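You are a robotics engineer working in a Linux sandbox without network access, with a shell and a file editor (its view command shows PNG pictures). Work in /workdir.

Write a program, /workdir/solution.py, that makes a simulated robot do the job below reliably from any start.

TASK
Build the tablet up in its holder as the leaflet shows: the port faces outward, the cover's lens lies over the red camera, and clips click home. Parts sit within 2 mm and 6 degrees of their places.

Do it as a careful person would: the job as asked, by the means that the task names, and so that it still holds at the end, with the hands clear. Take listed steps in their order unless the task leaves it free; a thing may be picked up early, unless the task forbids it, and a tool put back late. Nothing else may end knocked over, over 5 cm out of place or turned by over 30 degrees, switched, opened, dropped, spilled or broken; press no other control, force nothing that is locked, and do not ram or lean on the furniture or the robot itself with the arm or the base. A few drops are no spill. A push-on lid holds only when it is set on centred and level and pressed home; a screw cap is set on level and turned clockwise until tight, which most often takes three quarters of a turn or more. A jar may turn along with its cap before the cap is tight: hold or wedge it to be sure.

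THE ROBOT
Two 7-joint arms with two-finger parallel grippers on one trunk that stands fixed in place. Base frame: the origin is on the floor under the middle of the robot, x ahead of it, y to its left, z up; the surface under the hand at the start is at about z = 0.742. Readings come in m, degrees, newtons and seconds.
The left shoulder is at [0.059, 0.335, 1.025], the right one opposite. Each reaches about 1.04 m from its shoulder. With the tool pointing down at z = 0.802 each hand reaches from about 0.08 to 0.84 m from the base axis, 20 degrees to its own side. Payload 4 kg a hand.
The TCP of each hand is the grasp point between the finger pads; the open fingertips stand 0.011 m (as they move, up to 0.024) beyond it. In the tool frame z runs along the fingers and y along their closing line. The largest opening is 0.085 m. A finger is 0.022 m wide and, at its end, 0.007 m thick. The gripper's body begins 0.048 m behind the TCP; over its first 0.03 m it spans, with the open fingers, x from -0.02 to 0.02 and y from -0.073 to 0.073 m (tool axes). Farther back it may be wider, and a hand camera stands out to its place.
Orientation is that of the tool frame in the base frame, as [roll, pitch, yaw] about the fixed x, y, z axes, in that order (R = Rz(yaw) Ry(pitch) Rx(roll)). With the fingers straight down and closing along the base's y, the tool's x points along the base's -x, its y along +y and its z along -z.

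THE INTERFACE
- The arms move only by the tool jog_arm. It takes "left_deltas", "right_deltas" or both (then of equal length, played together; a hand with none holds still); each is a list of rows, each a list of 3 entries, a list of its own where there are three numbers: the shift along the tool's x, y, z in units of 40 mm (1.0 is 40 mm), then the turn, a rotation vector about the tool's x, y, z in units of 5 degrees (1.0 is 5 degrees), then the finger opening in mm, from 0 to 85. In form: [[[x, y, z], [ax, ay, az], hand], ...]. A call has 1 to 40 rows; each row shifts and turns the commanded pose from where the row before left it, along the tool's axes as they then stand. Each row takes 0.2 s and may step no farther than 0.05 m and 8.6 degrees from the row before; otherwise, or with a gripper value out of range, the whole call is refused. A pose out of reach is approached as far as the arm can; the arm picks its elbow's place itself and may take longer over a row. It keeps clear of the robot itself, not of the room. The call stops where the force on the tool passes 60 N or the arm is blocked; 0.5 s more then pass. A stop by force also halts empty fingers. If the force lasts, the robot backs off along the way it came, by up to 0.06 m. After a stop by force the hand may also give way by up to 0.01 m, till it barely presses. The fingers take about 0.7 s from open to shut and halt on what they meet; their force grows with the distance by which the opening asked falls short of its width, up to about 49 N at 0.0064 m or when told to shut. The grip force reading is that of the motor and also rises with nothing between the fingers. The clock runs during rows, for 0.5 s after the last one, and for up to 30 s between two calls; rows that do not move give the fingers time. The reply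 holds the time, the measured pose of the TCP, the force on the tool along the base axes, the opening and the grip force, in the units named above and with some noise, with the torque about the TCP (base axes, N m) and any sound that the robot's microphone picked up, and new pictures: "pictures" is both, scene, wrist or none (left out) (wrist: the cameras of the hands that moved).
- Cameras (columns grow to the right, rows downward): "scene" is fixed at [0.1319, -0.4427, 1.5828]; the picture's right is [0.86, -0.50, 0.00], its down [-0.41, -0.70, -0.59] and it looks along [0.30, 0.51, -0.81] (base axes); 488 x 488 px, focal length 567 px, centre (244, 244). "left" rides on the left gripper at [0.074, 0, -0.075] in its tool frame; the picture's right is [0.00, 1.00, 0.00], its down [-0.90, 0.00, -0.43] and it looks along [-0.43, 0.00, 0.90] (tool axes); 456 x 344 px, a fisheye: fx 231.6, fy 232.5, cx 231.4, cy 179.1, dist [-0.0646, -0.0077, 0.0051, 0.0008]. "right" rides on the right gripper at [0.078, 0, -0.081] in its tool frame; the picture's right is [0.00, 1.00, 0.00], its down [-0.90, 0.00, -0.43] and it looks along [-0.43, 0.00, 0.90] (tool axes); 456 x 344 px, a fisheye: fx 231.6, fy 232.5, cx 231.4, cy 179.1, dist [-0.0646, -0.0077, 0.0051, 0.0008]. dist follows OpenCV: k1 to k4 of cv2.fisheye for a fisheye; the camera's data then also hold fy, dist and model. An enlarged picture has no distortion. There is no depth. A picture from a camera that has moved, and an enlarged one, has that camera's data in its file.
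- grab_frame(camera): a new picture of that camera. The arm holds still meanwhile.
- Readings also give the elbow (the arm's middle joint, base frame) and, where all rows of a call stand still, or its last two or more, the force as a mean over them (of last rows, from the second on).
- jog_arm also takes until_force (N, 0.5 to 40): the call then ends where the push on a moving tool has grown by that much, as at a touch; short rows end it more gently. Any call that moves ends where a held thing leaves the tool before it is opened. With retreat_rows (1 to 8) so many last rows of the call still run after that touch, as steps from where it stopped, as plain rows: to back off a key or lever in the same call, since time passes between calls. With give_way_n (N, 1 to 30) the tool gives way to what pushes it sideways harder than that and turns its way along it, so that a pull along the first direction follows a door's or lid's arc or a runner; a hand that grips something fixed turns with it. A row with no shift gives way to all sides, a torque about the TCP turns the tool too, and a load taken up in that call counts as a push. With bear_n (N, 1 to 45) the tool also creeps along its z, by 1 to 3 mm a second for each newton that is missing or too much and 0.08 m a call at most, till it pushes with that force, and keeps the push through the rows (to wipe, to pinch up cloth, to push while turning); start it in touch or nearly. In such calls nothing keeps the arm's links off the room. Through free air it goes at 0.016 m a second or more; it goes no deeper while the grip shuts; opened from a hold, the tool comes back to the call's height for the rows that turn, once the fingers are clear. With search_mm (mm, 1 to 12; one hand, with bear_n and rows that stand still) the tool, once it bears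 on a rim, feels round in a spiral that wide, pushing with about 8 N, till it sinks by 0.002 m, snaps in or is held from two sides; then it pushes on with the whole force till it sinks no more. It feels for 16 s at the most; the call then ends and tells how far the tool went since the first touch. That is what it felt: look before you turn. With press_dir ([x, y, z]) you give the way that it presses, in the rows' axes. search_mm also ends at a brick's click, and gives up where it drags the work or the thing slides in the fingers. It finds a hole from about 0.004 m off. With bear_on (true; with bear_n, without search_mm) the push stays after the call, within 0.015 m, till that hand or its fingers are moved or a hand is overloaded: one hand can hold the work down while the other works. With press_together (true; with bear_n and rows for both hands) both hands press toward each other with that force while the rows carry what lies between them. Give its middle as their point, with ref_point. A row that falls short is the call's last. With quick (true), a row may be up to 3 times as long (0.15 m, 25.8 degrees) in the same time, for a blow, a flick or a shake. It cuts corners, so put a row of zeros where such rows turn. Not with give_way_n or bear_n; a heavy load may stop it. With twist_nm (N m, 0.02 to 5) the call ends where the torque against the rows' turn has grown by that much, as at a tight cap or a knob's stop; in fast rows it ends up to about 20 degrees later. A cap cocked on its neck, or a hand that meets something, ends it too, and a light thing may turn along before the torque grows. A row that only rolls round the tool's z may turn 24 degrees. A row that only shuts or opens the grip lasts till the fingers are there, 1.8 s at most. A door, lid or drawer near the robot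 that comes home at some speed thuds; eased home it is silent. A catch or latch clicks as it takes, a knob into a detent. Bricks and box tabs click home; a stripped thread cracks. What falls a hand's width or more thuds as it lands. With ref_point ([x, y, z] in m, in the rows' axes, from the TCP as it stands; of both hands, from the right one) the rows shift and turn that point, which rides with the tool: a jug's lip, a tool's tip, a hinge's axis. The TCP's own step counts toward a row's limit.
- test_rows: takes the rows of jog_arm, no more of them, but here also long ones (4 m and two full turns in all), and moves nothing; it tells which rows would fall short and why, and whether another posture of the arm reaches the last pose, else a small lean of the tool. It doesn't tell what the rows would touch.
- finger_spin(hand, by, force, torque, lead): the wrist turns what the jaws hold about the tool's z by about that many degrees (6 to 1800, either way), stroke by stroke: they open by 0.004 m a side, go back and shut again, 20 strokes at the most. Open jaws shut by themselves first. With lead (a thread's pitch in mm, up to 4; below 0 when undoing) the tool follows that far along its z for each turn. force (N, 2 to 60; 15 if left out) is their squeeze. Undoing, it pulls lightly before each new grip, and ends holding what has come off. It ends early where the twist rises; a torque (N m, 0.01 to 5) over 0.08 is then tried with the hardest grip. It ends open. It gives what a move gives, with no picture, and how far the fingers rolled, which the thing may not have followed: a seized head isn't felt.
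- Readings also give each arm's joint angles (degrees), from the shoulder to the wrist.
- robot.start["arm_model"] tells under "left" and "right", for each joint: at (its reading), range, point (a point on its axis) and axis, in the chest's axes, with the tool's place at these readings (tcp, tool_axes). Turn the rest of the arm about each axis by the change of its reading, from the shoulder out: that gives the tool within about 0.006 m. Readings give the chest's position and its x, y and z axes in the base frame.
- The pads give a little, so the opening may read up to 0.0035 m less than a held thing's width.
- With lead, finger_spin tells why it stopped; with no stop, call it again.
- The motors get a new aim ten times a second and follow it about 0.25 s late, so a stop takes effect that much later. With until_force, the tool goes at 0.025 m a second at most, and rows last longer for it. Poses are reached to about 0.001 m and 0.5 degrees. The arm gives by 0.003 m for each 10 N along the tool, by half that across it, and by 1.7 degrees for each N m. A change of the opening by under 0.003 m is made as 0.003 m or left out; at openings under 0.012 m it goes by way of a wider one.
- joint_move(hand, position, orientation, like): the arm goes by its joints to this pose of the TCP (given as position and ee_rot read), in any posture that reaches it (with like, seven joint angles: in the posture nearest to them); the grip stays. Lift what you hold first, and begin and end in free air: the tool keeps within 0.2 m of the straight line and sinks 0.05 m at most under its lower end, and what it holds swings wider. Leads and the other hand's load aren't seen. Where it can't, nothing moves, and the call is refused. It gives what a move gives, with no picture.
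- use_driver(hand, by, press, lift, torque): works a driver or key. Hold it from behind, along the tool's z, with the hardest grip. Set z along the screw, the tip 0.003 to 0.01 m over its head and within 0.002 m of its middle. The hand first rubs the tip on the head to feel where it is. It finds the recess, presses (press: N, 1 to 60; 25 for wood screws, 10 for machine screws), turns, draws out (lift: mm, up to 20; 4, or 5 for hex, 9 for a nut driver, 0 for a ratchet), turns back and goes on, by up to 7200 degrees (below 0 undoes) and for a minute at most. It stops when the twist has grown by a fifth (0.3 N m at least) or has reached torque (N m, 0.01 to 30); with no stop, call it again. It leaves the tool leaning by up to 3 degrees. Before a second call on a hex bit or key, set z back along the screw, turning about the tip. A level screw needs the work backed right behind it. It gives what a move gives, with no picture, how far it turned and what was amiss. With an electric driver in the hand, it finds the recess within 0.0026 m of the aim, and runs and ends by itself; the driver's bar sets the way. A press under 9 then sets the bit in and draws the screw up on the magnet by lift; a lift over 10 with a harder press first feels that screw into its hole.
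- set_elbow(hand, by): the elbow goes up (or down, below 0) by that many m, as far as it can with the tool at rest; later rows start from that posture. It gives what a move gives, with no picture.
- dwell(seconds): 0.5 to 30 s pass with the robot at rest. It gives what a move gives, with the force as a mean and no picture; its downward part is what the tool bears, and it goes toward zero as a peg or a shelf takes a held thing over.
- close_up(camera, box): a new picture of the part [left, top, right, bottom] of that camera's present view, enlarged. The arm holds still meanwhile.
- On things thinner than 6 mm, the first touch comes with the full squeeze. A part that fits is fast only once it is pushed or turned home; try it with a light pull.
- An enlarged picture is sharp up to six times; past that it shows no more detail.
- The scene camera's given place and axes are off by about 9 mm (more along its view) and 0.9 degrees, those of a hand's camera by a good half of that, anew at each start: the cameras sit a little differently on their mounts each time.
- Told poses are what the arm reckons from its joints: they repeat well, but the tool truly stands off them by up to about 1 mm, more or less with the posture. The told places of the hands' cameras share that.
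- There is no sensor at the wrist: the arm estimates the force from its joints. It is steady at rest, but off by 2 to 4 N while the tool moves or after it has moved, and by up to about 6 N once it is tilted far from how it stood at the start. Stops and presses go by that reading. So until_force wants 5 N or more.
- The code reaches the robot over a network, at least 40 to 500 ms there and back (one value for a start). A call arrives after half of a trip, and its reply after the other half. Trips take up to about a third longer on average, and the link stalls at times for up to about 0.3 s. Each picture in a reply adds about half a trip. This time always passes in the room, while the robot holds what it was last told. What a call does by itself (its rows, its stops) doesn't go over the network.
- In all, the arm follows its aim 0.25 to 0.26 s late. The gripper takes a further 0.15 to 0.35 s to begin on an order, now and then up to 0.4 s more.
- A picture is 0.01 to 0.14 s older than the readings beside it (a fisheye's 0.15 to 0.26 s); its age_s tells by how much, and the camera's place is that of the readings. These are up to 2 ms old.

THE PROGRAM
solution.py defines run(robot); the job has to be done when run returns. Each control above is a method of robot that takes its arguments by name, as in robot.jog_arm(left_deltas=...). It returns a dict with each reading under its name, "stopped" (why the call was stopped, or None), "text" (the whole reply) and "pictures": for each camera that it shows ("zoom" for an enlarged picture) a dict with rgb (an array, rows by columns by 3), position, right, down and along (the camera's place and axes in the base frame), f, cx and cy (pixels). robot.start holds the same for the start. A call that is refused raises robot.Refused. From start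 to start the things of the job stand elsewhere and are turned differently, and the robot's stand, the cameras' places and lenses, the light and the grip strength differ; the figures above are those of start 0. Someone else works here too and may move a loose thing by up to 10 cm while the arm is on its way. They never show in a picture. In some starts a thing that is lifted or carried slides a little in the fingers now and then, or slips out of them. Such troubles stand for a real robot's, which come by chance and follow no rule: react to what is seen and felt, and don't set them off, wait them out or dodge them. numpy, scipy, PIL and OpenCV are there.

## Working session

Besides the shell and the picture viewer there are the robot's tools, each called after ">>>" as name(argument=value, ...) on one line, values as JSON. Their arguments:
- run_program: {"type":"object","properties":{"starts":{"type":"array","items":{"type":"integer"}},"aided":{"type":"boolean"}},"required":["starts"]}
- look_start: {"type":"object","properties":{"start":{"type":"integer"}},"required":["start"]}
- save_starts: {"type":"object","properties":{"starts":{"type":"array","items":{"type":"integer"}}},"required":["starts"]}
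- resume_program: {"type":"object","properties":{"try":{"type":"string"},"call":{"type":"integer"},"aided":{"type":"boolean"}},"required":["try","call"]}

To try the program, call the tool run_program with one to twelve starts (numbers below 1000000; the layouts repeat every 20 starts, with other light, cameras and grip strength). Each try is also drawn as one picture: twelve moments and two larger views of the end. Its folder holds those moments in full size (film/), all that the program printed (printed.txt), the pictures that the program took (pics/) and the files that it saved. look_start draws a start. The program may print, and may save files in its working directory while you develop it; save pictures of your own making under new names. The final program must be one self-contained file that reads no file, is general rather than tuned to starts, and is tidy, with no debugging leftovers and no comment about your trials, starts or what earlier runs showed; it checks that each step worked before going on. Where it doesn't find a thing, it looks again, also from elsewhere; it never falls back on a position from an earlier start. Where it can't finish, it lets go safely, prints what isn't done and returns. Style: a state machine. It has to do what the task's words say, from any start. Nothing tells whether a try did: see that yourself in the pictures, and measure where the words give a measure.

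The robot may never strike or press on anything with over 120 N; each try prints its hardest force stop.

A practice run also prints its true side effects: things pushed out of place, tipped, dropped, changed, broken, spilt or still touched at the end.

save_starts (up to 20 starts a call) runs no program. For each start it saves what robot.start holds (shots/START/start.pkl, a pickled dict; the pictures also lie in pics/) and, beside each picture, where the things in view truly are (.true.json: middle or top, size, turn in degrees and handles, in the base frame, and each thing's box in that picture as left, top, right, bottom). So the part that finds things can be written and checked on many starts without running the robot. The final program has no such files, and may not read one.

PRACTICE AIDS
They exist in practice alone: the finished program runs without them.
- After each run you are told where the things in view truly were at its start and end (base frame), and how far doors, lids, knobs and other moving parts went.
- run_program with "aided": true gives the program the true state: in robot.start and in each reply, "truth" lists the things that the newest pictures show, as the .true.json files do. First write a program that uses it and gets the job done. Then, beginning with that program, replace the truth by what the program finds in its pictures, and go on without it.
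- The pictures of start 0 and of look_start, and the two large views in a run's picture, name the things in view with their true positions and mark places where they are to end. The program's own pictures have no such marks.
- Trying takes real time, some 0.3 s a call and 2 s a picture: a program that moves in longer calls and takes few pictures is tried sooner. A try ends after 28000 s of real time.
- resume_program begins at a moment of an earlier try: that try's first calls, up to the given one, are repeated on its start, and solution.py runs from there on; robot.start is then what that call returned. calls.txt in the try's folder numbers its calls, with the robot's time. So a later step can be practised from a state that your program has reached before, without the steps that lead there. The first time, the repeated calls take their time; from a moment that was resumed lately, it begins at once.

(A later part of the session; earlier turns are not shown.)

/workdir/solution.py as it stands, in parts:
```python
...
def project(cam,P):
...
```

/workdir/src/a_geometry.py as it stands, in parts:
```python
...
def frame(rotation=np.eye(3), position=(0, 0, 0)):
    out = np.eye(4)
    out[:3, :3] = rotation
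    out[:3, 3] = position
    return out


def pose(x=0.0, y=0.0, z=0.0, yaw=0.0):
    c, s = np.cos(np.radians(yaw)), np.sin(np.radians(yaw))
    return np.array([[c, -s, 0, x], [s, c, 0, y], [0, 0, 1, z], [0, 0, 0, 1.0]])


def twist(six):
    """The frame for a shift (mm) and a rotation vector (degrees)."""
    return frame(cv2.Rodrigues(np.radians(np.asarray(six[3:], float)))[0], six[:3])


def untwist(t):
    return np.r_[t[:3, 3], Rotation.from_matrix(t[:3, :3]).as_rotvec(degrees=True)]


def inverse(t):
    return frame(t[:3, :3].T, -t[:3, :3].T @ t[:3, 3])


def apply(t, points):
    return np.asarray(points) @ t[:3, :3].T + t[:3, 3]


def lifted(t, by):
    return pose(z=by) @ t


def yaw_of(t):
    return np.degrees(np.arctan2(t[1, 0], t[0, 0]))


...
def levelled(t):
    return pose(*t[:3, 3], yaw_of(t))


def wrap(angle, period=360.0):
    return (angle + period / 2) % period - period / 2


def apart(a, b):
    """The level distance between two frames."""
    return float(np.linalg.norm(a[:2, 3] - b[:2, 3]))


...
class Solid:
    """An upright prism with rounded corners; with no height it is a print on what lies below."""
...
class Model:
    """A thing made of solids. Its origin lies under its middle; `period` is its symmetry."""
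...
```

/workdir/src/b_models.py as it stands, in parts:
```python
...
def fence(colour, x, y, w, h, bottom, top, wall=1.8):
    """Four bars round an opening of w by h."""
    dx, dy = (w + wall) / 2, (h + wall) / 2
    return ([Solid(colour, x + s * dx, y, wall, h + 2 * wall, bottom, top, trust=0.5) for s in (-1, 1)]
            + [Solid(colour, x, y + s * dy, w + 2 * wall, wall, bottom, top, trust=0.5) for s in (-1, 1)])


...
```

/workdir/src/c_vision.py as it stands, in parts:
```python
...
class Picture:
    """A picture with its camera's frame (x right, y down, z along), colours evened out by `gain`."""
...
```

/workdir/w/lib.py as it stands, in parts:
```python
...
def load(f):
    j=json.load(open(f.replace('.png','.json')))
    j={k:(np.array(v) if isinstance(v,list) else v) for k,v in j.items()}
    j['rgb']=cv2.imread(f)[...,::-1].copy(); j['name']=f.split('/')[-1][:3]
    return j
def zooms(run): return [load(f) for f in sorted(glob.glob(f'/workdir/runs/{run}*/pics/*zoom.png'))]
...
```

```bash
cd /workdir; cat src/c_vision.py; cat w/lib.py; cat w/cal4.py; cat w/base.py
```

```text
# -------------------------------------------------------------------- vision

class Picture:
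    """A picture with its camera's frame (x right, y down, z along), colours evened out by `gain`."""

    def __init__(self, data, mount=np.eye(4), gain=1.0):
        self.data = data
        axes = Rotation.from_matrix(np.c_[data['right'], data['down'], data['along']]).as_matrix()
        self.told = frame(axes, 1000 * np.asarray(data['position']))
        self.camera = self.told @ mount
        self.image = cv2.GaussianBlur(np.float32(data['rgb'] * gain), (0, 0), 0.8)
        self.blockers = []

    @property
    def eye(self):
        return self.camera[:3, 3]

    def project(self, points, camera=None):
        camera, d = self.camera if camera is None else camera, self.data
        q = (points - camera[:3, 3]) @ camera[:3, :3]
        if d.get('model') == 'fisheye':
            r = np.hypot(q[..., 0], q[..., 1])
            angle = np.arctan2(r, q[..., 2])
            scale = angle * np.polyval([*d['dist'][::-1], 1], angle ** 2) / np.maximum(r, 1e-9)
        else:
            scale = 1 / np.maximum(q[..., 2], 1e-3)
        focal = np.array([d['f'], d.get('fy', d['f'])])
        return q[..., :2] * scale[..., None] * focal + (d['cx'], d['cy'])

    def scale(self, point):
        """Pixels for each millimetre at that point."""
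        return self.data['f'] / max((point - self.eye) @ self.camera[:3, 2], 1.0)

    def inside(self, pixels, margin=2):
        rows, columns = self.image.shape[:2]
        return ((pixels > margin) & (pixels < (columns - margin, rows - margin))).all(-1)

    def sample(self, pixels):
        at = np.float32(pixels - 0.5)
        return cv2.remap(self.image, at[..., 0], at[..., 1], cv2.INTER_LINEAR,
                         borderMode=cv2.BORDER_REPLICATE)


def likeness(image, name):
    """From 0 to 1, how well each pixel fits a colour, allowing for shade and shine."""
    colour = np.float32(COLOURS[name])
    total, wanted = image.sum(-1, keepdims=True) + 45, colour.sum() + 45
    hue = (((image + 15) / total - (colour + 15) / wanted) ** 2).sum(-1) / 0.085 ** 2
    light = (np.log(total[..., 0] / wanted) / (0.9 if name in METALS else 0.55)) ** 2
    return np.float32(1 / (1 + (hue + light) ** 2))


def edge_field(image, floor):
    """The edges' direction as a doubled-angle vector whose length saturates at 1."""
    root = np.sqrt(image + 4)
    gx, gy = (cv2.Sobel(root, cv2.CV_32F, *axis, scale=0.125) for axis in ((1, 0), (0, 1)))
    xx, yy, xy = (cv2.GaussianBlur(p.sum(-1), (0, 0), 0.6) for p in (gx * gx, gy * gy, gx * gy))
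    return np.dstack([xx - yy, 2 * xy]) / (xx + yy + floor ** 2)[..., None]


class Plan:
    """Part of a picture, redrawn as the plane z = 0 of `base` looks from above."""

    def __init__(self, picture, base, half, density):
        self.picture, self.base, self.density = picture, base, density
        self.counts = np.ceil(np.broadcast_to(half, 2) * density).astype(int)
        grid = lattice(*(np.arange(-n, n + 1) / density for n in self.counts))
        pixels = picture.project(apply(base, grid))
        self.seen = picture.inside(pixels)
        shrink = picture.scale(base[:3, 3]) / density
        source = picture.image
        if shrink > 1.5:
            source = cv2.GaussianBlur(source, (0, 0), 0.45 * shrink)
        at = np.float32(pixels - 0.5)
        self.image = cv2.remap(source, at[..., 0], at[..., 1], cv2.INTER_LINEAR,
                               borderMode=cv2.BORDER_REPLICATE)
        self.edges = np.float32(edge_field(self.image, 0.3) * self.seen[..., None])
        self.colours = {}

    def colour(self, name):
        if name not in self.colours:
            self.colours[name] = likeness(self.image, name) * self.seen
        return self.colours[name]

    def match(self, model, yaw, ray):
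        """How well the model, turned by yaw and seen along the ray, fits at each pixel."""
        turn = pose(z=-model.face, yaw=yaw)
        counts = np.ceil((abs(turn[:2, :2]) @ model.size / 2 + 2) * self.density + 2).astype(int)
        grid = lattice(*(np.arange(-n, n + 1) / self.density for n in counts))
        rays = np.tile(ray, (grid.size // 3, 1))
        index, _, on_top = cast([(model, turn)], grid.reshape(-1, 3) - 100 * rays, rays)
        index, on_top = index.reshape(grid.shape[:2]), on_top.reshape(grid.shape[:2])
        names = np.array([s.colour for s in model.solids] + [''])[index]
        shades = np.float32([COLOURS[s.colour] for s in model.solids] + [(0, 255, 255)])[index]
        edges = np.float32(edge_field(cv2.GaussianBlur(shades, (0, 0), 0.6), 1.0))
        edges /= np.linalg.norm(edges, axis=2).sum()

        def spread(image, kernel):
            border = counts[1], counts[1], counts[0], counts[0]
            return cv2.matchTemplate(cv2.copyMakeBorder(image, *border, cv2.BORDER_CONSTANT),
                                     kernel, cv2.TM_CCORR)

        colours, weights = 0.0, 0.0
        for name in sorted(set(names[on_top]) - {''}):
            patch = np.float32((names == name) & on_top)
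            weight = np.sqrt(patch.sum())
            colours = colours + weight * np.log(spread(self.colour(name), patch / patch.sum()).clip(0) + 0.03)
            weights += weight
        return spread(self.edges, edges).clip(0) * np.exp(colours / weights)

    def search(self, model, yaws, count=1):
        """The best places of the model in this plane, as (score, frame), the best first."""
        ray = (self.base[:3, 3] - self.picture.eye) @ self.base[:3, :3]
        best, best_yaw = np.zeros(self.seen.shape, np.float32), np.zeros(self.seen.shape)
        for yaw in yaws:
            score = self.match(model, yaw, ray / np.linalg.norm(ray))
            best_yaw[score > best] = yaw
            best = np.maximum(best, score)
        found = []
        for _ in range(count):
            row, column = np.unravel_index(best.argmax(), best.shape)
            x, y = (np.array([column, row]) - self.counts) / self.density
            found.append((float(best[row, column]), self.base @ pose(x, y, -model.face, best_yaw[row, column])))
            cv2.circle(best, (int(column), int(row)), int(0.6 * model.size.min() * self.density), 0, -1)
        return found


class Edges:
    """Those edges of a model that a picture should show, and where they are found in it."""

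    def __init__(self, picture, model, at, others=()):
        self.picture = picture
        scene = [(model, at), *others, *picture.blockers]
        names = np.array([s.colour for m, _ in scene for s in m.solids] + [''])
        shades = np.float32([COLOURS.get(name, (0, 0, 0)) for name in names])
        shown = np.flatnonzero(picture.inside(picture.project(apply(at, model.points)), 6))
        points, normals = model.points[shown], model.normals[shown]
        inner, _, inner_top = cast(scene, picture.eye, apply(at, points - 0.3 * normals) - picture.eye)
        outer, _, outer_top = cast(scene, picture.eye, apply(at, points + 0.3 * normals) - picture.eye)
        keep = (inner == model.owners[shown]) & (names[inner] != names[outer]) & (names[outer] != 'finger')
        self.points, self.normals, self.trust = points[keep], normals[keep], model.trust[shown][keep]
        self.within = (shades[inner] * np.where(inner_top, 1, 0.6)[:, None])[keep]
        self.beyond = (shades[outer] * np.where(outer_top, 1, 0.6)[:, None])[keep]
        self.open = (outer < 0)[keep]
        self.signed = (~np.isin(names[inner], METALS) & (inner_top | (names[inner] == 'black')))[keep]
        self.scale = picture.scale(at[:3, 3])

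    def find(self, at, reach):
        """Looks for each edge across its line, up to `reach` mm from where `at` puts it."""
        if not len(self.points):
            self.pixels, self.across, self.weight = np.zeros((0, 2)), np.zeros((0, 2)), np.zeros(0)
            return
        project = self.picture.project
        pixels = project(apply(at, self.points))
        along = project(apply(at, self.points + 0.1 * np.cross((0, 0, 1), self.normals))) - pixels
        outward = project(apply(at, self.points + 0.1 * self.normals)) - pixels
        across = along[:, ::-1] * (1, -1) / np.linalg.norm(along, axis=1, keepdims=True)
        across *= np.sign((across * outward).sum(1, keepdims=True))
        span = max(1.5, reach * self.scale)
        steps = np.arange(-np.ceil(2 * span) - 3, np.ceil(2 * span) + 4) / 2
        profile = self.picture.sample(pixels[:, None] + across[:, None] * steps[:, None])
        change, steps = profile[:, :-4] - profile[:, 4:], steps[2:-2]
        wanted = self.within - np.where(self.open[:, None], profile[:, -1], self.beyond)
        wanted /= np.linalg.norm(wanted, axis=1, keepdims=True) + 1e-6
        strength = np.where(self.signed[:, None], (change * wanted[:, None]).sum(2),
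                            np.linalg.norm(change, axis=2))
        peak = (strength[:, 1:-1] >= strength[:, :-2]) & (strength[:, 1:-1] > strength[:, 2:])
        merit = np.where(peak, strength[:, 1:-1] * (1 - 0.4 * (steps[1:-1] / span) ** 2), 0)
        k, rows = merit.argmax(1) + 1, np.arange(len(pixels))
        before, top, after = (strength[rows, k + shift] for shift in (-1, 0, 1))
        offset = steps[k] + np.clip(0.25 * (before - after) / np.minimum(before - 2 * top + after, -1e-6), -0.3, 0.3)
        self.pixels, self.across = pixels + across * offset[:, None], across
        self.weight = self.trust * np.clip((merit.max(1) - 3) / 8, 0, 1)

    def errors(self, at, camera=None):
        """How far the found edges lie from the model's, in mm."""
        pixels = self.picture.project(apply(at, self.points), camera)
        return ((pixels - self.pixels) * self.across).sum(1) / self.scale

    def residuals(self, at, reach, camera=None):
        """The errors, robustly squashed and so weighed that a picture counts as a few readings."""
        errors, knee = self.errors(at, camera), max(0.3 * reach, 0.35 / self.scale)
        squashed = np.sign(errors) * knee * np.sqrt(np.log1p((errors / knee) ** 2))
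        return squashed * np.sqrt(self.weight * 16 / max(self.trust.sum(), 30)) / 0.08

    def support(self, at):
        """The share of the edges that are found where the model has them."""
        close = abs(self.errors(at)) < max(0.3, 0.7 / self.scale)
        return float((self.trust * close * (self.weight > 0.2 * self.trust)).sum() / max(self.trust.sum(), 1e-6))


def fit(pictures, model, start, sigma, others=(), prior=None, reaches=(1.6, 1.0, 0.6, 0.5)):
    """Moves a model till its edges lie on those in the pictures.

    `sigma` tells how far it may lie from `prior` along and about its own axes.
    Gives the frame and the share of its edges that are confirmed.
    """
    prior, at = start if prior is None else prior, start
    for number, reach in enumerate(reaches):
        if number in (0, len(reaches) - 2):
            views = [Edges(p, model, at, others) for p in pictures]
        for view in views:
            view.find(at, reach)

        def residuals(six):
            trial = prior @ twist(six)
            return np.concatenate([v.residuals(trial, reach) for v in views] + [six / np.asarray(sigma)])

        at = prior @ twist(least_squares(residuals, untwist(inverse(prior) @ at), max_nfev=12).x)
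    return at, min(view.support(at) for view in views)
import glob,json,pickle,time,os
for _f in sorted(glob.glob('/workdir/src/[a-z]_*.py')): exec(compile(open(_f).read(),_f,'exec'))
np.set_printoptions(suppress=True,precision=2,linewidth=160)
def load(f):
    j=json.load(open(f.replace('.png','.json')))
    j={k:(np.array(v) if isinstance(v,list) else v) for k,v in j.items()}
    j['rgb']=cv2.imread(f)[...,::-1].copy(); j['name']=f.split('/')[-1][:3]
    return j
def zooms(run): return [load(f) for f in sorted(glob.glob(f'/workdir/runs/{run}*/pics/*zoom.png'))]
def save(f,im): cv2.imwrite(f,np.clip(im,0,255).astype(np.uint8)[...,::-1])
def overlay(pic,model,at,others=(),k=2,reach=0.5):
    e=Edges(pic,model,at,others); e.find(at,reach)
    im=cv2.resize(np.clip(pic.data['rgb']*1.3,0,255).astype(np.uint8),None,fx=k,fy=k,interpolation=cv2.INTER_CUBIC)
    if len(e.points):
      for p,er,w,t in zip(pic.project(apply(at,e.points)),e.errors(at),e.weight,e.trust):
        good=abs(er)<max(0.3,0.7/e.scale) and w>0.2*t
        cv2.circle(im,tuple(int(v) for v in ((p*k-0.5)*16)),14,(0,255,0) if good else (255,0,255),-1,cv2.LINE_AA,4)
    return im
def tile(ims,cols):
    H=max(i.shape[0] for i in ims);W=max(i.shape[1] for i in ims)
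    M=np.zeros(((len(ims)+cols-1)//cols*H,cols*W,3),np.uint8)
    for k,i in enumerate(ims): M[k//cols*H:k//cols*H+i.shape[0],k%cols*W:k%cols*W+i.shape[1]]=np.clip(i,0,255)
    return M
def orthoview(pic,O,u0,u1,v0,v1,s,z=0,step=5):
    g=lattice(u0+(np.arange(int((u1-u0)*s))+.5)/s,v1-(np.arange(int((v1-v0)*s))+.5)/s,z)
    m=np.float32(pic.project(apply(O,g))-0.5)
    im=np.clip(cv2.remap(pic.data['rgb'],m[...,0],m[...,1],cv2.INTER_CUBIC)*1.25,0,255).astype(np.uint8); o=im.copy()
    if not step: return im
    for u in np.arange(np.ceil(u0/step)*step,u1,step):
        x=int((u-u0)*s); cv2.line(o,(x,0),(x,im.shape[0]),(255,0,255),1)
        for a in (im,o): cv2.putText(a,'%g'%u,(x+2,10),0,0.35,(255,255,255),1)
    for v in np.arange(np.ceil(v0/step)*step,v1,step):
        y=int((v1-v)*s); cv2.line(o,(0,y),(im.shape[1],y),(255,0,255),1)
        for a in (im,o): cv2.putText(a,'%g'%v,(2,y-2),0,0.35,(255,255,255),1)
    return cv2.addWeighted(im,0.6,o,0.4,0)
def pics18():
    C=pickle.load(open('/workdir/w/cals.pkl','rb'))
    return {d['name']:Picture(d,C['18l' if int(d['name'])<120 else '18r'][0]) for d in zooms('005')}
from lib import *
import sys
def calib(datas,guess):
    V=[]
    for d in datas:
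        t0=time.time()
        p=Picture(d)
        c=[Plan(p,lifted(guess,dz),(130,90),0.8).search(TABLET,(-1,0,1))[0] for dz in (-8,-4,0,4,8)]
        sc,at=max(c,key=lambda v:v[0])
        at,q=fit([p],TABLET,at,(5,5,5,1,1,2),reaches=(2.2,1.6,1.0,0.6,0.5))
        e=Edges(p,TABLET,at); e.find(at,0.6); V.append(e)
    un=lambda x:(twist(x[:6]),guess@pose(*x[6:]))
    def res(x):
        m,T=un(x); return np.concatenate([e.residuals(T,reach,e.picture.told@m) for e in V]+[x[:6]/[8,8,8,1,1,1]])
    x=np.zeros(10)
    for reach in (30,3,0.6): x=least_squares(res,x).x
    m,T=un(x); print('mount',x[:6],'tablet',T[:3,3],yaw_of(T))
    for e in V:
        p=Picture(e.picture.data,m); at,q=fit([p],TABLET,T,(5,5,5,.01,.01,2))
        print(p.data['name'],untwist(inverse(T)@at)[[0,1,2,5]],round(q,2),end=' | ')
    print()
    return m,T
if __name__=='__main__':
    Z=zooms('006'); out={}
    out['0l']=calib(Z[3:20],pose(520,40,754,-90)); out['0r']=calib(Z[23:40],pose(520,40,754,-90))
    Z=zooms('005')
    out['18l']=calib(Z[0:9],pose(570,40,754,-90)); out['18r']=calib(Z[47:56],pose(570,40,754,-90))
    pickle.dump(out,open('cals.pkl','wb'))
import numpy as np, cv2, pickle, time
from scipy.spatial.transform import Rotation as Rot

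def down(yaw):
    return Rot.from_euler('xyz',[180,0,180+yaw],degrees=True).as_matrix()

class Bot:
    def __init__(s, robot):
        s.r=robot; s.last=robot.start
        s.p={}; s.R={}; s.g={}
        for h in ('left','right'):
            s.sync(h); s.g[h]=min(85,s.last[h+'_gripper_width']*1000)
        s.n=0
    def sync(s,h):
        s.p[h]=np.array(s.last[h+'_position']); s.R[h]=Rot.from_euler('xyz',s.last[h+'_ee_rot'],degrees=True).as_matrix()
    def rows(s,h,p,R,g,step=0.04,turn=8):
        p0,R0=s.p[h],s.R[h]
        rv=Rot.from_matrix(R0.T@R).as_rotvec()
        n=int(max(1,np.ceil(np.linalg.norm(p-p0)/step),np.ceil(np.degrees(np.linalg.norm(rv))/turn)))
        rows=[];Rc=R0
        for i in range(n):
            d=Rc.T@((p-p0)/n)
            rows.append([list(map(float,d/0.04)),list(map(float,np.degrees(rv/n)/5)),float(g)])
            Rc=Rc@Rot.from_rotvec(rv/n).as_matrix()
        return rows
    def move(s,h,p=None,R=None,g=None,step=0.04,still=0,**kw):
        p=s.p[h] if p is None else np.array(p,float); R=s.R[h] if R is None else R; g=s.g[h] if g is None else g
        rows=s.rows(h,p,R,g,step)+[[[0,0,0],[0,0,0],float(g)]]*still
        for i in range(0,len(rows),40):
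            s.last=s.r.jog_arm(**{h+'_deltas':rows[i:i+40]},**kw)
        s.p[h],s.R[h],s.g[h]=p,R,g
        if s.last['stopped']: print('STOPPED',s.last['stopped'])
        s.sync(h)
        if np.linalg.norm(s.p[h]-p)>0.003: print('SHORT',p,s.p[h],[l for l in s.last['text'].split('\n') if 'reach' in l])
        return s.last
    def save(s,name,o):
        pickle.dump({k:v for k,v in o.items()},open(name+'.pkl','wb'))

def project(cam,P):
    P=np.atleast_2d(P)-cam['position']
    x,y,z=P@cam['right'],P@cam['down'],P@cam['along']
    if cam.get('model')=='fisheye':
        r=np.hypot(x,y); th=np.arctan2(r,z); k=cam['dist']
        d=th*(1+k[0]*th**2+k[1]*th**4+k[2]*th**6+k[3]*th**8)/np.maximum(r,1e-9)
        return np.c_[cam['f']*d*x+cam['cx'],cam['fy']*d*y+cam['cy']]
    return np.c_[cam['f']*x/z+cam['cx'],cam.get('fy',cam['f'])*y/z+cam['cy']]

class Cam:
    def __init__(s,b,h):
        st=b.r.start; c=st['pictures'][h]; s.c={k:v for k,v in c.items() if k!='rgb'}
        R=Rot.from_euler('xyz',st[h+'_ee_rot'],degrees=True).as_matrix(); p=np.array(st[h+'_position'])
        s.t=R.T@(c['position']-p); s.A=R.T@np.c_[c['right'],c['down'],c['along']]; s.b=b; s.h=h
    def now(s):
        p,R=s.b.p[s.h],s.b.R[s.h]; A=R@s.A
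        return dict(s.c,position=p+R@s.t,right=A[:,0],down=A[:,1],along=A[:,2])
    def zoom(s,P,half):
        u,v=project(s.now(),P)[0]
        u=np.clip(u,half,456-half); v=np.clip(v,half,344-half)
        return s.b.r.close_up(camera=s.h,box=[int(u-half),int(v-half),int(u+half),int(v+half)])

    def look(s,P,dist,yaw,off,field,tilt=0,side=0,still=4):
        """camera at dist from P, seeing it off degrees from the vertical; tool tilted by tilt"""
        R=Rot.from_euler('z',yaw,degrees=True).as_matrix()@Rot.from_euler('y',-tilt,degrees=True).as_matrix()@down(0)
        d=Rot.from_euler('z',yaw,degrees=True).apply([np.sin(np.radians(off)),0,-np.cos(np.radians(off))])
        p=np.array(P)-dist*d-R@s.t
        assert p[2]>0.795,(p,P)
        p=p+R[:,1]*side
        s.b.move(s.h,p,R,still=still)
        r=s.zoom(P,max(30,int(231*field/2/dist)))
        return r
```

```bash
cd /workdir; head -c 3000 w/truth.txt; echo; cat shots/3/pics/*left.true.json 2>/dev/null | head -c 1200; ls shots/3 shots/3/pics; python3 -c "
import pickle;s=pickle.load(open('shots/3/start.pkl','rb'));print(s.keys());print(s['arm_model']);print(s['text'][:1500] if 'text' in s else '')"
```

```text
--- 0
tablet speaker [0.37, -0.129, 0.745] [0.022, 0.036, 0.007] 97.0 0 [0.742, 0.749] {}
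tablet speaker [0.324, -0.046, 0.745] [0.022, 0.036, 0.007] 72.0 0 [0.742, 0.749] {}
antenna block [0.332, 0.052, 0.745] [0.012, 0.028, 0.006] 13.0 0 [0.742, 0.748] {}
vibration motor [0.615, -0.127, 0.745] [0.013, 0.013, 0.006] 15.0 0 [0.742, 0.748] {}
charging port board [0.374, -0.031, 0.745] [0.018, 0.024, 0.006] 85.0 0 [0.742, 0.748] {}
large camera [0.623, 0.1, 0.746] [0.015, 0.015, 0.008] 139.0 0 [0.742, 0.75] {}
small camera [0.43, 0.029, 0.745] [0.011, 0.011, 0.007] 71.0 0 [0.742, 0.749] {}
tablet main board [0.463, -0.172, 0.751] [0.11, 0.03, 0.004] -92.0 24 [0.742, 0.76] {}
tablet battery [0.538, -0.131, 0.745] [0.048, 0.074, 0.006] -86.0 0 [0.742, 0.748] {}
tablet battery [0.521, -0.226, 0.745] [0.048, 0.074, 0.006] 179.0 0 [0.742, 0.748] {}
battery bridge [0.265, 0.016, 0.742] [0.014, 0.017, 0.004] 77.0 0 [0.74, 0.744] {}
battery bridge [0.315, -0.21, 0.744] [0.014, 0.017, 0.004] -173.0 0 [0.742, 0.746] {}
shield can [0.318, -0.136, 0.744] [0.03, 0.017, 0.005] 77.0 0 [0.742, 0.746] {}
card reader [0.399, 0.031, 0.744] [0.018, 0.013, 0.005] -109.0 0 [0.742, 0.747] {}
modem module [0.558, -0.081, 0.744] [0.018, 0.013, 0.005] 171.0 0 [0.742, 0.747] {}
tablet back cover [0.512, 0.253, 0.753] [0.205, 0.125, 0.022] 0.0 0 [0.742, 0.763] {}
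--- 1
tablet speaker [0.339, 0.08, 0.745] [0.022, 0.036, 0.007] -26.0 0 [0.742, 0.749] {}
tablet speaker [0.357, -0.138, 0.745] [0.022, 0.036, 0.007] -96.0 0 [0.742, 0.749] {}
antenna block [0.258, 0.065, 0.743] [0.012, 0.028, 0.006] 3.0 0 [0.74, 0.746] {}
vibration motor [0.429, -0.091, 0.745] [0.013, 0.013, 0.006] -129.0 0 [0.742, 0.748] {}
charging port board [0.357, -0.063, 0.745] [0.018, 0.024, 0.006] -171.0 0 [0.742, 0.748] {}
large camera [0.284, -0.169, 0.746] [0.015, 0.015, 0.008] -65.0 0 [0.742, 0.75] {}
small camera [0.606, 0.006, 0.745] [0.011, 0.011, 0.007] 67.0 0 [0.742, 0.749] {}
tablet main board [0.519, -0.26, 0.748] [0.11, 0.03, 0.004] -63.0 3 [0.742, 0.753] {}
tablet battery [0.463, -0.207, 0.745] [0.048, 0.074, 0.006] -74.0 0 [0.742, 0.748] {}
tablet battery [0.338, -0.267, 0.745] [0.048, 0.074, 0.006] 167.0 0 [0.742, 0.748] {}
battery bridge [0.399, -0.347, 0.744] [0.014, 0.017, 0.004] -121.0 0 [0.742, 0.746] {}
battery bridge [0.601, -0.278, 0.744] [0.014, 0.017, 0.004] 80.0 0 [0.742, 0.746] {}
shield can [0.67, -0.373, 0.742] [0.03, 0.017, 0.005] -72.0 0 [0.74, 0.744] {}
card reader [0.415, -0.271, 0.744] [0.018, 0.013, 0.005] -146.0 0 [0.742, 0.747] {}
modem module [0.586, -0.194, 0.744] [0.018, 0.013, 0.005] 120.0 0 [0.742, 0.747] {}
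tablet back cover [0.5, 0.142, 0.753] [0.205, 0.125, 0.022] 4.0 0 [0.742, 0.763] {}
--- 2
tablet speaker [0.477, -0.206, 0.745] [0.022, 0.036, 0.007] 156.0 0 [0.742, 0.749] {}
tablet speaker [0.372, 0.28, 0.745] [0.022, 0.036, 0.007] 149.0 9 [0.74, 0.75] {}
antenna block [0.723, 0.085, 0.745] [0.012, 0.028, 0.006] 107.0 0 [0.742, 0.748] {}
vibration motor [0.499,
{"time_s": 0.0, "things": [{"name": "tablet speaker", "centre": [0.375, -0.083, 0.745], "size": [0.022, 0.036, 0.007], "yaw": -110.0, "tilt": 0, "foot_top_z": [0.742, 0.749], "box": [97, 33, 117, 60]}, {"name": "tablet speaker", "centre": [0.587, 0.178, 0.745], "size": [0.022, 0.036, 0.007], "yaw": -89.0, "tilt": 0, "foot_top_z": [0.742, 0.749], "box": [251, 147, 265, 168]}, {"name": "antenna block", "centre": [0.292, 0.172, 0.745], "size": [0.012, 0.028, 0.006], "yaw": 11.0, "tilt": 0, "foot_top_z": [0.742, 0.748], "box": [247, -15, 265, -6]}, {"name": "vibration motor", "centre": [0.374, -0.149, 0.745], "size": [0.013, 0.013, 0.006], "yaw": -88.0, "tilt": 0, "foot_top_z": [0.742, 0.748], "box": [75, 50, 84, 60]}, {"name": "charging port board", "centre": [0.42, 0.061, 0.745], "size": [0.018, 0.024, 0.006], "yaw": 128.0, "tilt": 0, "foot_top_z": [0.742, 0.748], "box": [176, 49, 195, 67]}, {"name": "large camera", "centre": [0.351, 0.001, 0.746], "size": [0.015, 0.015, 0.008], "yaw": 147.0, "tilt": 0, "foot_top_z": [0.742, 0.75], "box": [142, 18, 158, 32]}, {"name": "small camera", "centre": [0.451, -0.092, 0.745], "size": [0.011, 0.011, 0.007], "yaw": -142.0, "tilt": 0, "foot_top_shots/3:
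pics
start.pkl

shots/3/pics:
000_left.json
000_left.png
000_left.true.json
000_right.json
000_right.png
000_right.true.json
000_scene.json
000_scene.png
000_scene.true.json
dict_keys(['stopped', 'text', 'time', 'left_position', 'left_ee_rot', 'left_wrist_force', 'left_ft_torque', 'left_gripper_width', 'left_gripper_force', 'left_joint angles', 'left_elbow', 'right_position', 'right_ee_rot', 'right_wrist_force', 'right_ft_torque', 'right_gripper_width', 'right_gripper_force', 'right_joint angles', 'right_elbow', 'chest position', 'chest axes', 'pictures', 'arm_model'])
{'left': {'at': [1.37, 33.01, -38.64, 71.9, 20.07, 81.74, 141.75], 'range': [[-175.0, 175.0], [-126.0, 126.0], [-175.0, 175.0], [2.0, 145.0], [-175.0, 175.0], [-117.0, 117.0], [-175.0, 175.0]], 'point': [[0.06, 0.33, -0.1284], [0.0601, 0.3354, 0.0], [0.1749, 0.339, 0.1764], [0.286, 0.3314, 0.355], [0.4446, 0.1989, 0.3272], [0.5268, 0.1339, 0.312], [0.5266, 0.1337, 0.1445]], 'axis': [[0.0, 0.0, -1.0], [0.0239, 0.9997, 0.0], [0.5446, -0.013, 0.8386], [0.5421, 0.7684, -0.3402], [0.7775, -0.6123, -0.1439], [0.6186, 0.7857, -0.0005], [-0.0005, -0.0003, -1.0]], 'slides': [False, False, False, False, False, False, False], 'tcp': [0.5265, 0.1337, 0.0025], 'tool_axes': [[-1.0, -0.0006, 0.0005], [-0.0006, 1.0, -0.0003], [-0.0005, -0.0003, -1.0]]}, 'right': {'at': [-42.34, 30.55, -79.82, 83.42, 30.04, 90.5, 144.42], 'range': [[-175.0, 175.0], [-126.0, 126.0], [-175.0, 175.0], [2.0, 145.0], [-175.0, 175.0], [-117.0, 117.0], [-175.0, 175.0]], 'point': [[0.06, -0.33, -0.1284], [0.0564, -0.334, 0.0], [0.1311, -0.4107, 0.1812], [0.2069, -0.4783, 0.3655], [0.3732, -0.3526, 0.3707], [0.4593, -0.2908, 0.3717], [0.4594, -0.2907, 0.2042]], 'axis': [[0.0, 0.0, 1.0], [0.6736, 0.7391, 0.0], [-0.3757, 0.3424, -0.8612], [-0.5074, 0.7016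, 0.5003], [-0.8135, -0.5815, -0.0094], [-0.5816, 0.8135, -0.0004], [-0.0008, -0.0001, 1.0]], 'slides': [False, False, False, False, False, False, False], 'tcp': [0.4595, -0.2907, 0.0622], 'tool_axes': [[-1.0, 0.0004, -0.0008], [0.0004, 1.0, 0.0001], [0.0008, 0.0001, -1.0]]}}
time: 0.0
left_position: [0.5265, 0.1339, 1.0272]
left_ee_rot: [-180.0, 0.0, -179.9]
left_wrist_force: [0.0, 0.0, 0.0]
left_ft_torque: [0.0, 0.0, 0.0]
left_gripper_width: 0.0851
left_gripper_force: 0.0
left_joint angles: [1.4, 33.0, -38.6, 71.9, 20.1, 81.7, 141.7]
left_elbow: [0.2859, 0.331, 1.38]
right_position: [0.4597, -0.2904, 1.0868]
right_ee_rot: [180.0, 0.0, 180.0]
right_wrist_force: [0.0, 0.0, 0.0]
right_ft_torque: [0.0, 0.0, 0.0]
right_gripper_width: 0.0851
right_gripper_force: 0.0
right_joint angles: [-42.3, 30.6, -79.8, 83.4, 30.0, 90.5, 144.4]
right_elbow: [0.2072, -0.4779, 1.39]
chest position: [-0.0002, 0.0001, 1.0248]
chest axes: [[1.0, 0.0004, 0.0], [-0.0004, 1.0, 0.0], [0.0, 0.0, 1.0]]
```

View /workdir/start0/pics/000_scene.png

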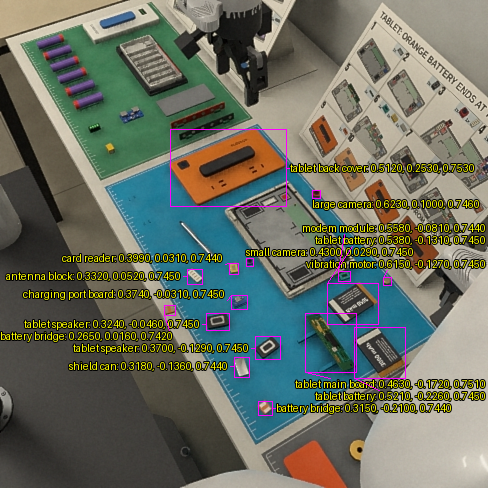

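```bash
cd /workdir; cat >> src/b_models.py <<'EOF'


def camera_model(colour, side, height, lens, glass):
    return Model([Solid(colour, 0, 0, side, side, 0, height - 1.5, 1.5),
                  Solid('black', 0, 0, lens, lens, height - 1.5, height, lens / 2),
                  Solid('navy', 0, 0, glass, glass, height, radius=glass / 2, trust=0.2)], 90, step=0.5)


def module_model(colour, top):
    return Model([Solid(colour, 0, 0, 18, 13, 0, 4.6, 1), Solid(top, 0, 0, 10, 6, 4.6)], 180, step=0.6)


def board_model():
    solids = [Solid('green', 0, 0, 110, 30, 0, 1.8, 1.5), Solid('black', 0, 3, 26, 13, 1.8, 3.2, trust=0.3)]
    for side, colour in ((-1, 'yellow'), (1, 'teal')):
        solids += fence(colour, side * 31.3, 5.5, 18.8, 13.8, 1.8, 3.8, wall=1.4)
        solids.append(Solid('gold', side * 33, -11, 12, 4, 1.8))
    return Model(solids, face=2, step=1.0)


def cover_model():
    solids = [Solid('orange', 0, 0, 205, 125, 0, 9, 7), Solid('black', 0, 0, 120, 28, 9, 22, 9, trust=0.5),
              Solid('black', -78, 42, 22, 22, 9, 10, 4)]
    for side in (-1, 1):
        solids += [Solid('black', side * 35, y, 10, 2.5, 9, 14, trust=0.5) for y in (-36.5, -47.5)]
        solids.append(Solid('black', side * 56, -42, 2, 9, 9, 13, trust=0.3))
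    return Model(solids, face=10, step=1.5)


SPEAKER = Model([Solid('black', 0, 0, 22, 36, 0, 7, 3), Solid('steel', 0, 0, 14, 22, 7, radius=4),
                 Solid('black', 0, 0, 9, 17, 7.02, radius=3)], 180)
ANTENNA = Model([Solid('white', 0, 0, 12, 28, 0, 6, 2)]
                + [Solid('gold', 0, y, 7, 1.6, 6, trust=0.5) for y in (-9, -3, 3, 9)], 180, step=0.6)
MOTOR = Model([Solid('gold', 0, 0, 13, 13, 0, 6, 6.5), Solid('steel', 0, 0, 7, 7, 6, radius=3.5)], 15, step=0.5)
PORT = Model([Solid('blue', 0, 0, 18, 24, 0, 3, 1), Solid('blue', -6, 0, 5, 22, 3, 6),
              Solid('steel', 4.65, 0, 9.3, 9, 3, 6.2)], face=4, step=0.6)
LARGE_CAMERA = camera_model('red', 15, 8, 11.4, 7.4)
SMALL_CAMERA = camera_model('purple', 11, 7, 8.4, 5.4)
BOARD = board_model()
MODEM, READER = module_model('teal', 'black'), module_model('yellow', 'steel')
SHIELD = Model([Solid('steel', 0, 0, 30, 17, 0, 4.5, 1)], 180)
BATTERY = Model([Solid('black', 0, -4, 48, 66, 0, 6, 2), Solid('amber', 0, 33, 46, 8, 0, 2),
                 Solid('gold', 0, 33, 12, 4, 2, trust=0.3), Solid('white', 0, -29.5, 44, 9, 6)], step=1.2)
BRIDGE = Model([Solid('orange', 0, 0, 14, 17, 0, 4, 1)]
               + [Solid('steel', 0, y, 10, 4.5, 4) for y in (-5, 5)], 180, step=0.6)
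COVER = cover_model()
PEN = Model([Solid('steel', 0, 0, 94, 8, 3.9, 4.1)]
            + [Solid('black', x, 0, 8, 4.5, 3.9, 4.1, trust=0.3) for x in (-51, 51)], 180, step=1.5)
EOF
cat > src/d_arm.py <<'EOF'


# ---------------------------------------------------------------------- arms

FLIP = np.diag([-1.0, 1.0, -1.0, 1.0])


class Setback(Exception):
    """A step did not go as planned."""


def tip_depth(opening):
    """How far the fingertips stand below the TCP at this opening."""
    return np.sqrt(57.5 ** 2 - (opening / 2 - 5.6) ** 2) - 33.35


class Arm:
    """One arm. Its hand frame lies in the TCP with z up the wrist and the camera on the -x side."""

    def __init__(self, robot, side):
        self.robot, self.side = robot, side
        self.sign = 1 if side == 'left' else -1
        self.shoulder = np.array([59.0, 335.0 * self.sign, 1025.0])
        self.read(robot.start)
        self.opening = 85.0
        self.wide = Picture(robot.start['pictures'][side])
        self.camera = inverse(self.at) @ self.wide.told
        self.mount, self.gain, self.tablet = np.eye(4), 1.0, None

    def read(self, reply):
        turn = Rotation.from_euler('xyz', reply[self.side + '_ee_rot'], degrees=True).as_matrix()
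        self.at = frame(turn, 1000 * np.asarray(reply[self.side + '_position'])) @ FLIP
        self.width = 1000 * reply[self.side + '_gripper_width']
        self.force = np.asarray(reply[self.side + '_wrist_force'])
        self.reply = reply

    def wind(self, at):
        """How far the wrist is wound from its stop with the hand there, in degrees."""
        x, y = at[:2, 3] - self.shoulder[:2]
        return (self.sign * (yaw_of(at) - np.degrees(np.arctan2(y, x))) + 25) % 360 - 25

    def reaches(self, at):
        wrist = apply(at, (0, 0, 310)) - self.shoulder
        across = self.sign * at[1, 3] + 0.9 * (at[0, 3] - 250) + 20
        return 270 < np.linalg.norm(wrist) < 724 and across > 0 and 3 < self.wind(at) < 310

    def route(self, start, goal, step):
        """Poses from one to the other, turning the way round that the wrist allows."""
        bearings = [np.degrees(np.arctan2(*(p[1::-1, 3] - self.shoulder[1::-1]))) for p in (start, goal)]
        turn = self.sign * (self.wind(goal) - self.wind(start)) + wrap(bearings[1] - bearings[0])
        leans = [untwist(inverse(levelled(p)) @ p) for p in (start, goal)]
        shift = goal[:3, 3] - start[:3, 3]
        angle = np.hypot(turn, np.linalg.norm(leans[1] - leans[0]))
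        count = int(max(np.linalg.norm(shift) / step, angle / 8)) + 1
        return [pose(*(start[:3, 3] + k * shift), yaw_of(start) + k * turn) @ twist(leans[0] + k * (leans[1] - leans[0]))
                for k in np.arange(1, count + 1) / count]

    def move(self, *goals, opening=None, step=40.0, rest=0, **options):
        """Goes through the goals and rests for so many rows; gives the reason of a stop, or None."""
        self.opening = self.opening if opening is None else float(np.clip(opening, 0, 85))
        poses = [self.at]
        for goal in goals:
            poses += self.route(poses[-1], goal, step)
        poses += poses[-1:] * rest
        steps = [untwist(FLIP @ inverse(a) @ b @ FLIP) for a, b in zip(poses, poses[1:])]
        rows = [[(s[:3] / 40).tolist(), (s[3:] / 5).tolist(), self.opening] for s in steps]
        for first in range(0, len(rows), 40):
            self.read(self.robot.jog_arm(**{self.side + '_deltas': rows[first:first + 40]}, **options))
            if self.reply['stopped']:
                break
        return self.reply['stopped']

    def travel(self, goal, height, opening=None):
        """Rises to that height, goes over the goal and down to it."""
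        def raised(at):
            return lifted(at, max(0.0, height - at[2, 3]))

        legs = [raised(self.at), raised(goal)] if apart(self.at, goal) > 25 else []
        stopped = self.move(*legs, goal, opening=opening, rest=3)
        if not stopped and self.miss(goal) > 2:
            stopped = self.move(goal, rest=3)
        if stopped or self.miss(goal) > 4:
            raise Setback(f'the {self.side} arm did not get there ({stopped or "out of reach"})')

    def miss(self, goal):
        error = untwist(inverse(goal) @ self.at)
        return np.linalg.norm(error * (1, 1, 1, 0.5, 0.5, 0.5))

    def look(self, point, half):
        """An enlarged picture that shows `half` mm to each side of the point."""
        camera = self.at @ self.camera @ self.mount
        rows, columns = self.wide.image.shape[:2]
        reach = int(np.clip(half * self.wide.data['f'] / np.linalg.norm(point - camera[:3, 3]), 36, rows / 2))
        u, v = np.clip(self.wide.project(point, camera), reach, (columns - reach, rows - reach)).astype(int).tolist()
        reply = self.robot.close_up(camera=self.side, box=[u - reach, v - reach, u + reach, v + reach])
        picture = Picture(reply['pictures']['zoom'], self.mount, self.gain)
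        picture.hand = picture.told @ inverse(self.camera)
        return picture

    def viewpoint(self, point, distance, yaw, slant=0.0, lean=0.0, aside=0.0):
        """The hand's pose from which its camera sees the point at a slant from the vertical."""
        hand = pose(yaw=yaw) @ twist((0, 0, 0, 0, lean, 0))
        eye = point + apply(pose(yaw=yaw), (-distance * np.sin(np.radians(slant)), aside,
                                            distance * np.cos(np.radians(slant))))
        return pose(*(eye - apply(hand, (self.camera @ self.mount)[:3, 3]))) @ hand
EOF
sed -n 1,200p solution.py | tail -45; python3 - <<'EOF'
import sys; sys.path.insert(0,'/workdir/w')
from lib import *
for d in zooms('006')[:24]:
    p=Picture(d); print(d['name'],p.eye,p.camera[:3,2],round(d['f']),round(d['cx']),round(d['cy']))
EOF
```

```text
        return s.b.r.close_up(camera=s.h,box=[int(u-half),int(v-half),int(u+half),int(v+half)])

    def look(s,P,dist,yaw,off,field,tilt=0,side=0,still=4):
        """camera at dist from P, seeing it off degrees from the vertical; tool tilted by tilt"""
        R=Rot.from_euler('z',yaw,degrees=True).as_matrix()@Rot.from_euler('y',-tilt,degrees=True).as_matrix()@down(0)
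        d=Rot.from_euler('z',yaw,degrees=True).apply([np.sin(np.radians(off)),0,-np.cos(np.radians(off))])
        p=np.array(P)-dist*d-R@s.t
        assert p[2]>0.795,(p,P)
        p=p+R[:,1]*side
        s.b.move(s.h,p,R,still=still)
        r=s.zoom(P,max(30,int(231*field/2/dist)))
        return r

def show(b,h,tag):
    r=b.last; print(tag,r['time'],r[h+'_position'],r[h+'_ee_rot'],'F',r[h+'_wrist_force'],'w',r[h+'_gripper_width'],r[h+'_gripper_force'],r['stopped'])
def run(robot):
    b=Bot(robot); C={h:Cam(b,h) for h in ('left','right')}
    b.move('right',[0.35,-0.5,1.05])
    F=np.array([0.52,0.04,0.753])
    for h,sg in (('left',1),('right',-1)):
        c=C[h]
        c.look(F,0.24,0,15,0.24,still=0); c.zoom(F,115); c.zoom(F,115); robot.dwell(seconds=1); c.zoom(F,115)
        for yaw,off,tilt,dist,side in ((0,0,0,0.2,0),(0,25,0,0.24,0),(0,10,0,0.2,0.06),(0,10,0,0.2,-0.06),(0,10,0,0.32,0),(0,35,20,0.24,0),(45,15,0,0.2,0),(90,5,0,0.2,0),(90,20,0,0.22,0),(90,0,-15,0.22,0),(135,15,0,0.2,0),(180,15,0,0.2,0),(225,15,0,0.2,0),(270,15,0,0.2,0),(135,15,0,0.2,0),(0,15,0,0.2,0)):
            c.look(F,dist,yaw*sg,off,0.23,tilt,side); print(h,'calib',yaw,off,b.last[h+'_joint angles'])
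        if h=='left':
            for g in (85,70,55,40,30,20,14,8,0):
                b.move(h,[0.31,0.25,0.80],down(0),g=g,still=3)
                b.move(h,[0.31,0.25,0.77],down(0),g=g,still=3); show(b,h,'above %d'%g)
                b.move(h,[0.31,0.25,0.745],down(0),g=g,step=0.001,until_force=6); show(b,h,'touch')
                b.last=robot.dwell(seconds=0.5); show(b,h,'dwell')
                if g==0:
                    print(b.last['text'])
                    for k in range(4):
                        b.last=robot.jog_arm(left_deltas=[[[0,0,0.05],[0,0,0],0]]+[[[0,0,0],[0,0,0],0]]*3); show(b,h,'push2')
                    for k in range(6):
                        b.last=robot.jog_arm(left_deltas=[[[0,0,-0.05],[0,0,0],0]]+[[[0,0,0],[0,0,0],0]]*3); show(b,h,'back2')
                    b.sync(h)
        for x,y,yaw in ((0.31,0.25,0),(0.31,0.25,90),(0.31,0.25,180),(0.42,0.10,0),(0.60,0.165,0),(0.60,-0.02,0),(0.3,0.0,0),(0.32,-0.09,0),(0.40,-0.24,0),(0.40,-0.24,90),(0.6,-0.2,0)):
            if (h=='left' and y<-0.1) or (h=='right' and y>0.11) or (x==0.6 and y>-0.1): continue
            b.move(h,[b.p[h][0],b.p[h][1],0.82],g=0)
            b.move(h,[x,y,0.82],down(yaw*sg),g=0)
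            b.move(h,[x,y,0.772],down(yaw*sg),g=0,still=2)
            b.move(h,[x,y,0.745],down(yaw*sg),g=0,step=0.001,until_force=6); show(b,h,'touch '+h)
        b.move(h,[b.p[h][0],b.p[h][1],0.85],g=85)
        b.move(h,[0.35,0.5*sg,1.05],down(0))
003 [458.2  39.8 984.6] [ 0.43  0.   -0.9 ] 314 229 327
004 [458.2  39.5 984.9] [ 0.43  0.   -0.9 ] 314 229 327
005 [458.2  39.6 985. ] [ 0.43  0.   -0.9 ] 314 229 327
008 [458.1  39.8 985. ] [ 0.43  0.   -0.9 ] 314 229 327
010 [520.5  40.1 953.5] [ 0.43  0.   -0.9 ] 230 229 330
012 [418.2  40.1 970.7] [ 0.43  0.   -0.9 ] 386 229 233
015 [485.5 100.1 950.1] [ 0.43  0.   -0.9 ] 165 354 354
017 [484.8 -20.3 949.7] [ 0.43  0.   -0.9 ] 165 101 355
019 [ 464.6   39.9 1068.4] [ 0.43  0.   -0.9 ] 492 229 405
022 [382.8  39.5 950.6] [ 0.71  0.   -0.71] 341 229 328
025 [482.9   3.5 947. ] [ 0.31  0.3  -0.9 ] 236 229 322
027 [520.   22.3 952.1] [-0.    0.43 -0.9 ] 230 229 330
029 [519.4 -35.3 960. ] [-0.    0.43 -0.9 ] 314 232 283
032 [519.8  40.1 973.8] [ 0.    0.18 -0.98] 291 226 324
034 [556.4   3.3 946.1] [-0.31  0.3  -0.9 ] 236 232 323
037 [572.1  40.4 946.1] [-0.43 -0.   -0.9 ] 236 229 322
039 [556.4  76.8 946.9] [-0.3  -0.31 -0.9 ] 236 229 322
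042 [520.8  90.5 946.1] [ 0.   -0.43 -0.9 ] 236 229 322
045 [556.5   3.  946.2] [-0.3   0.31 -0.9 ] 236 229 322
048 [468.5  39.8 946.2] [ 0.43 -0.   -0.9 ] 236 226 322
141 [458.4  39.5 983.2] [ 0.43 -0.   -0.9 ] 315 224 326
142 [458.4  39.5 983.2] [ 0.43 -0.   -0.9 ] 315 224 326
143 [458.4  39.5 983.2] [ 0.43 -0.   -0.9 ] 315 224 326
145 [458.3  39.5 983.1] [ 0.43 -0.   -0.9 ] 315 224 326
```

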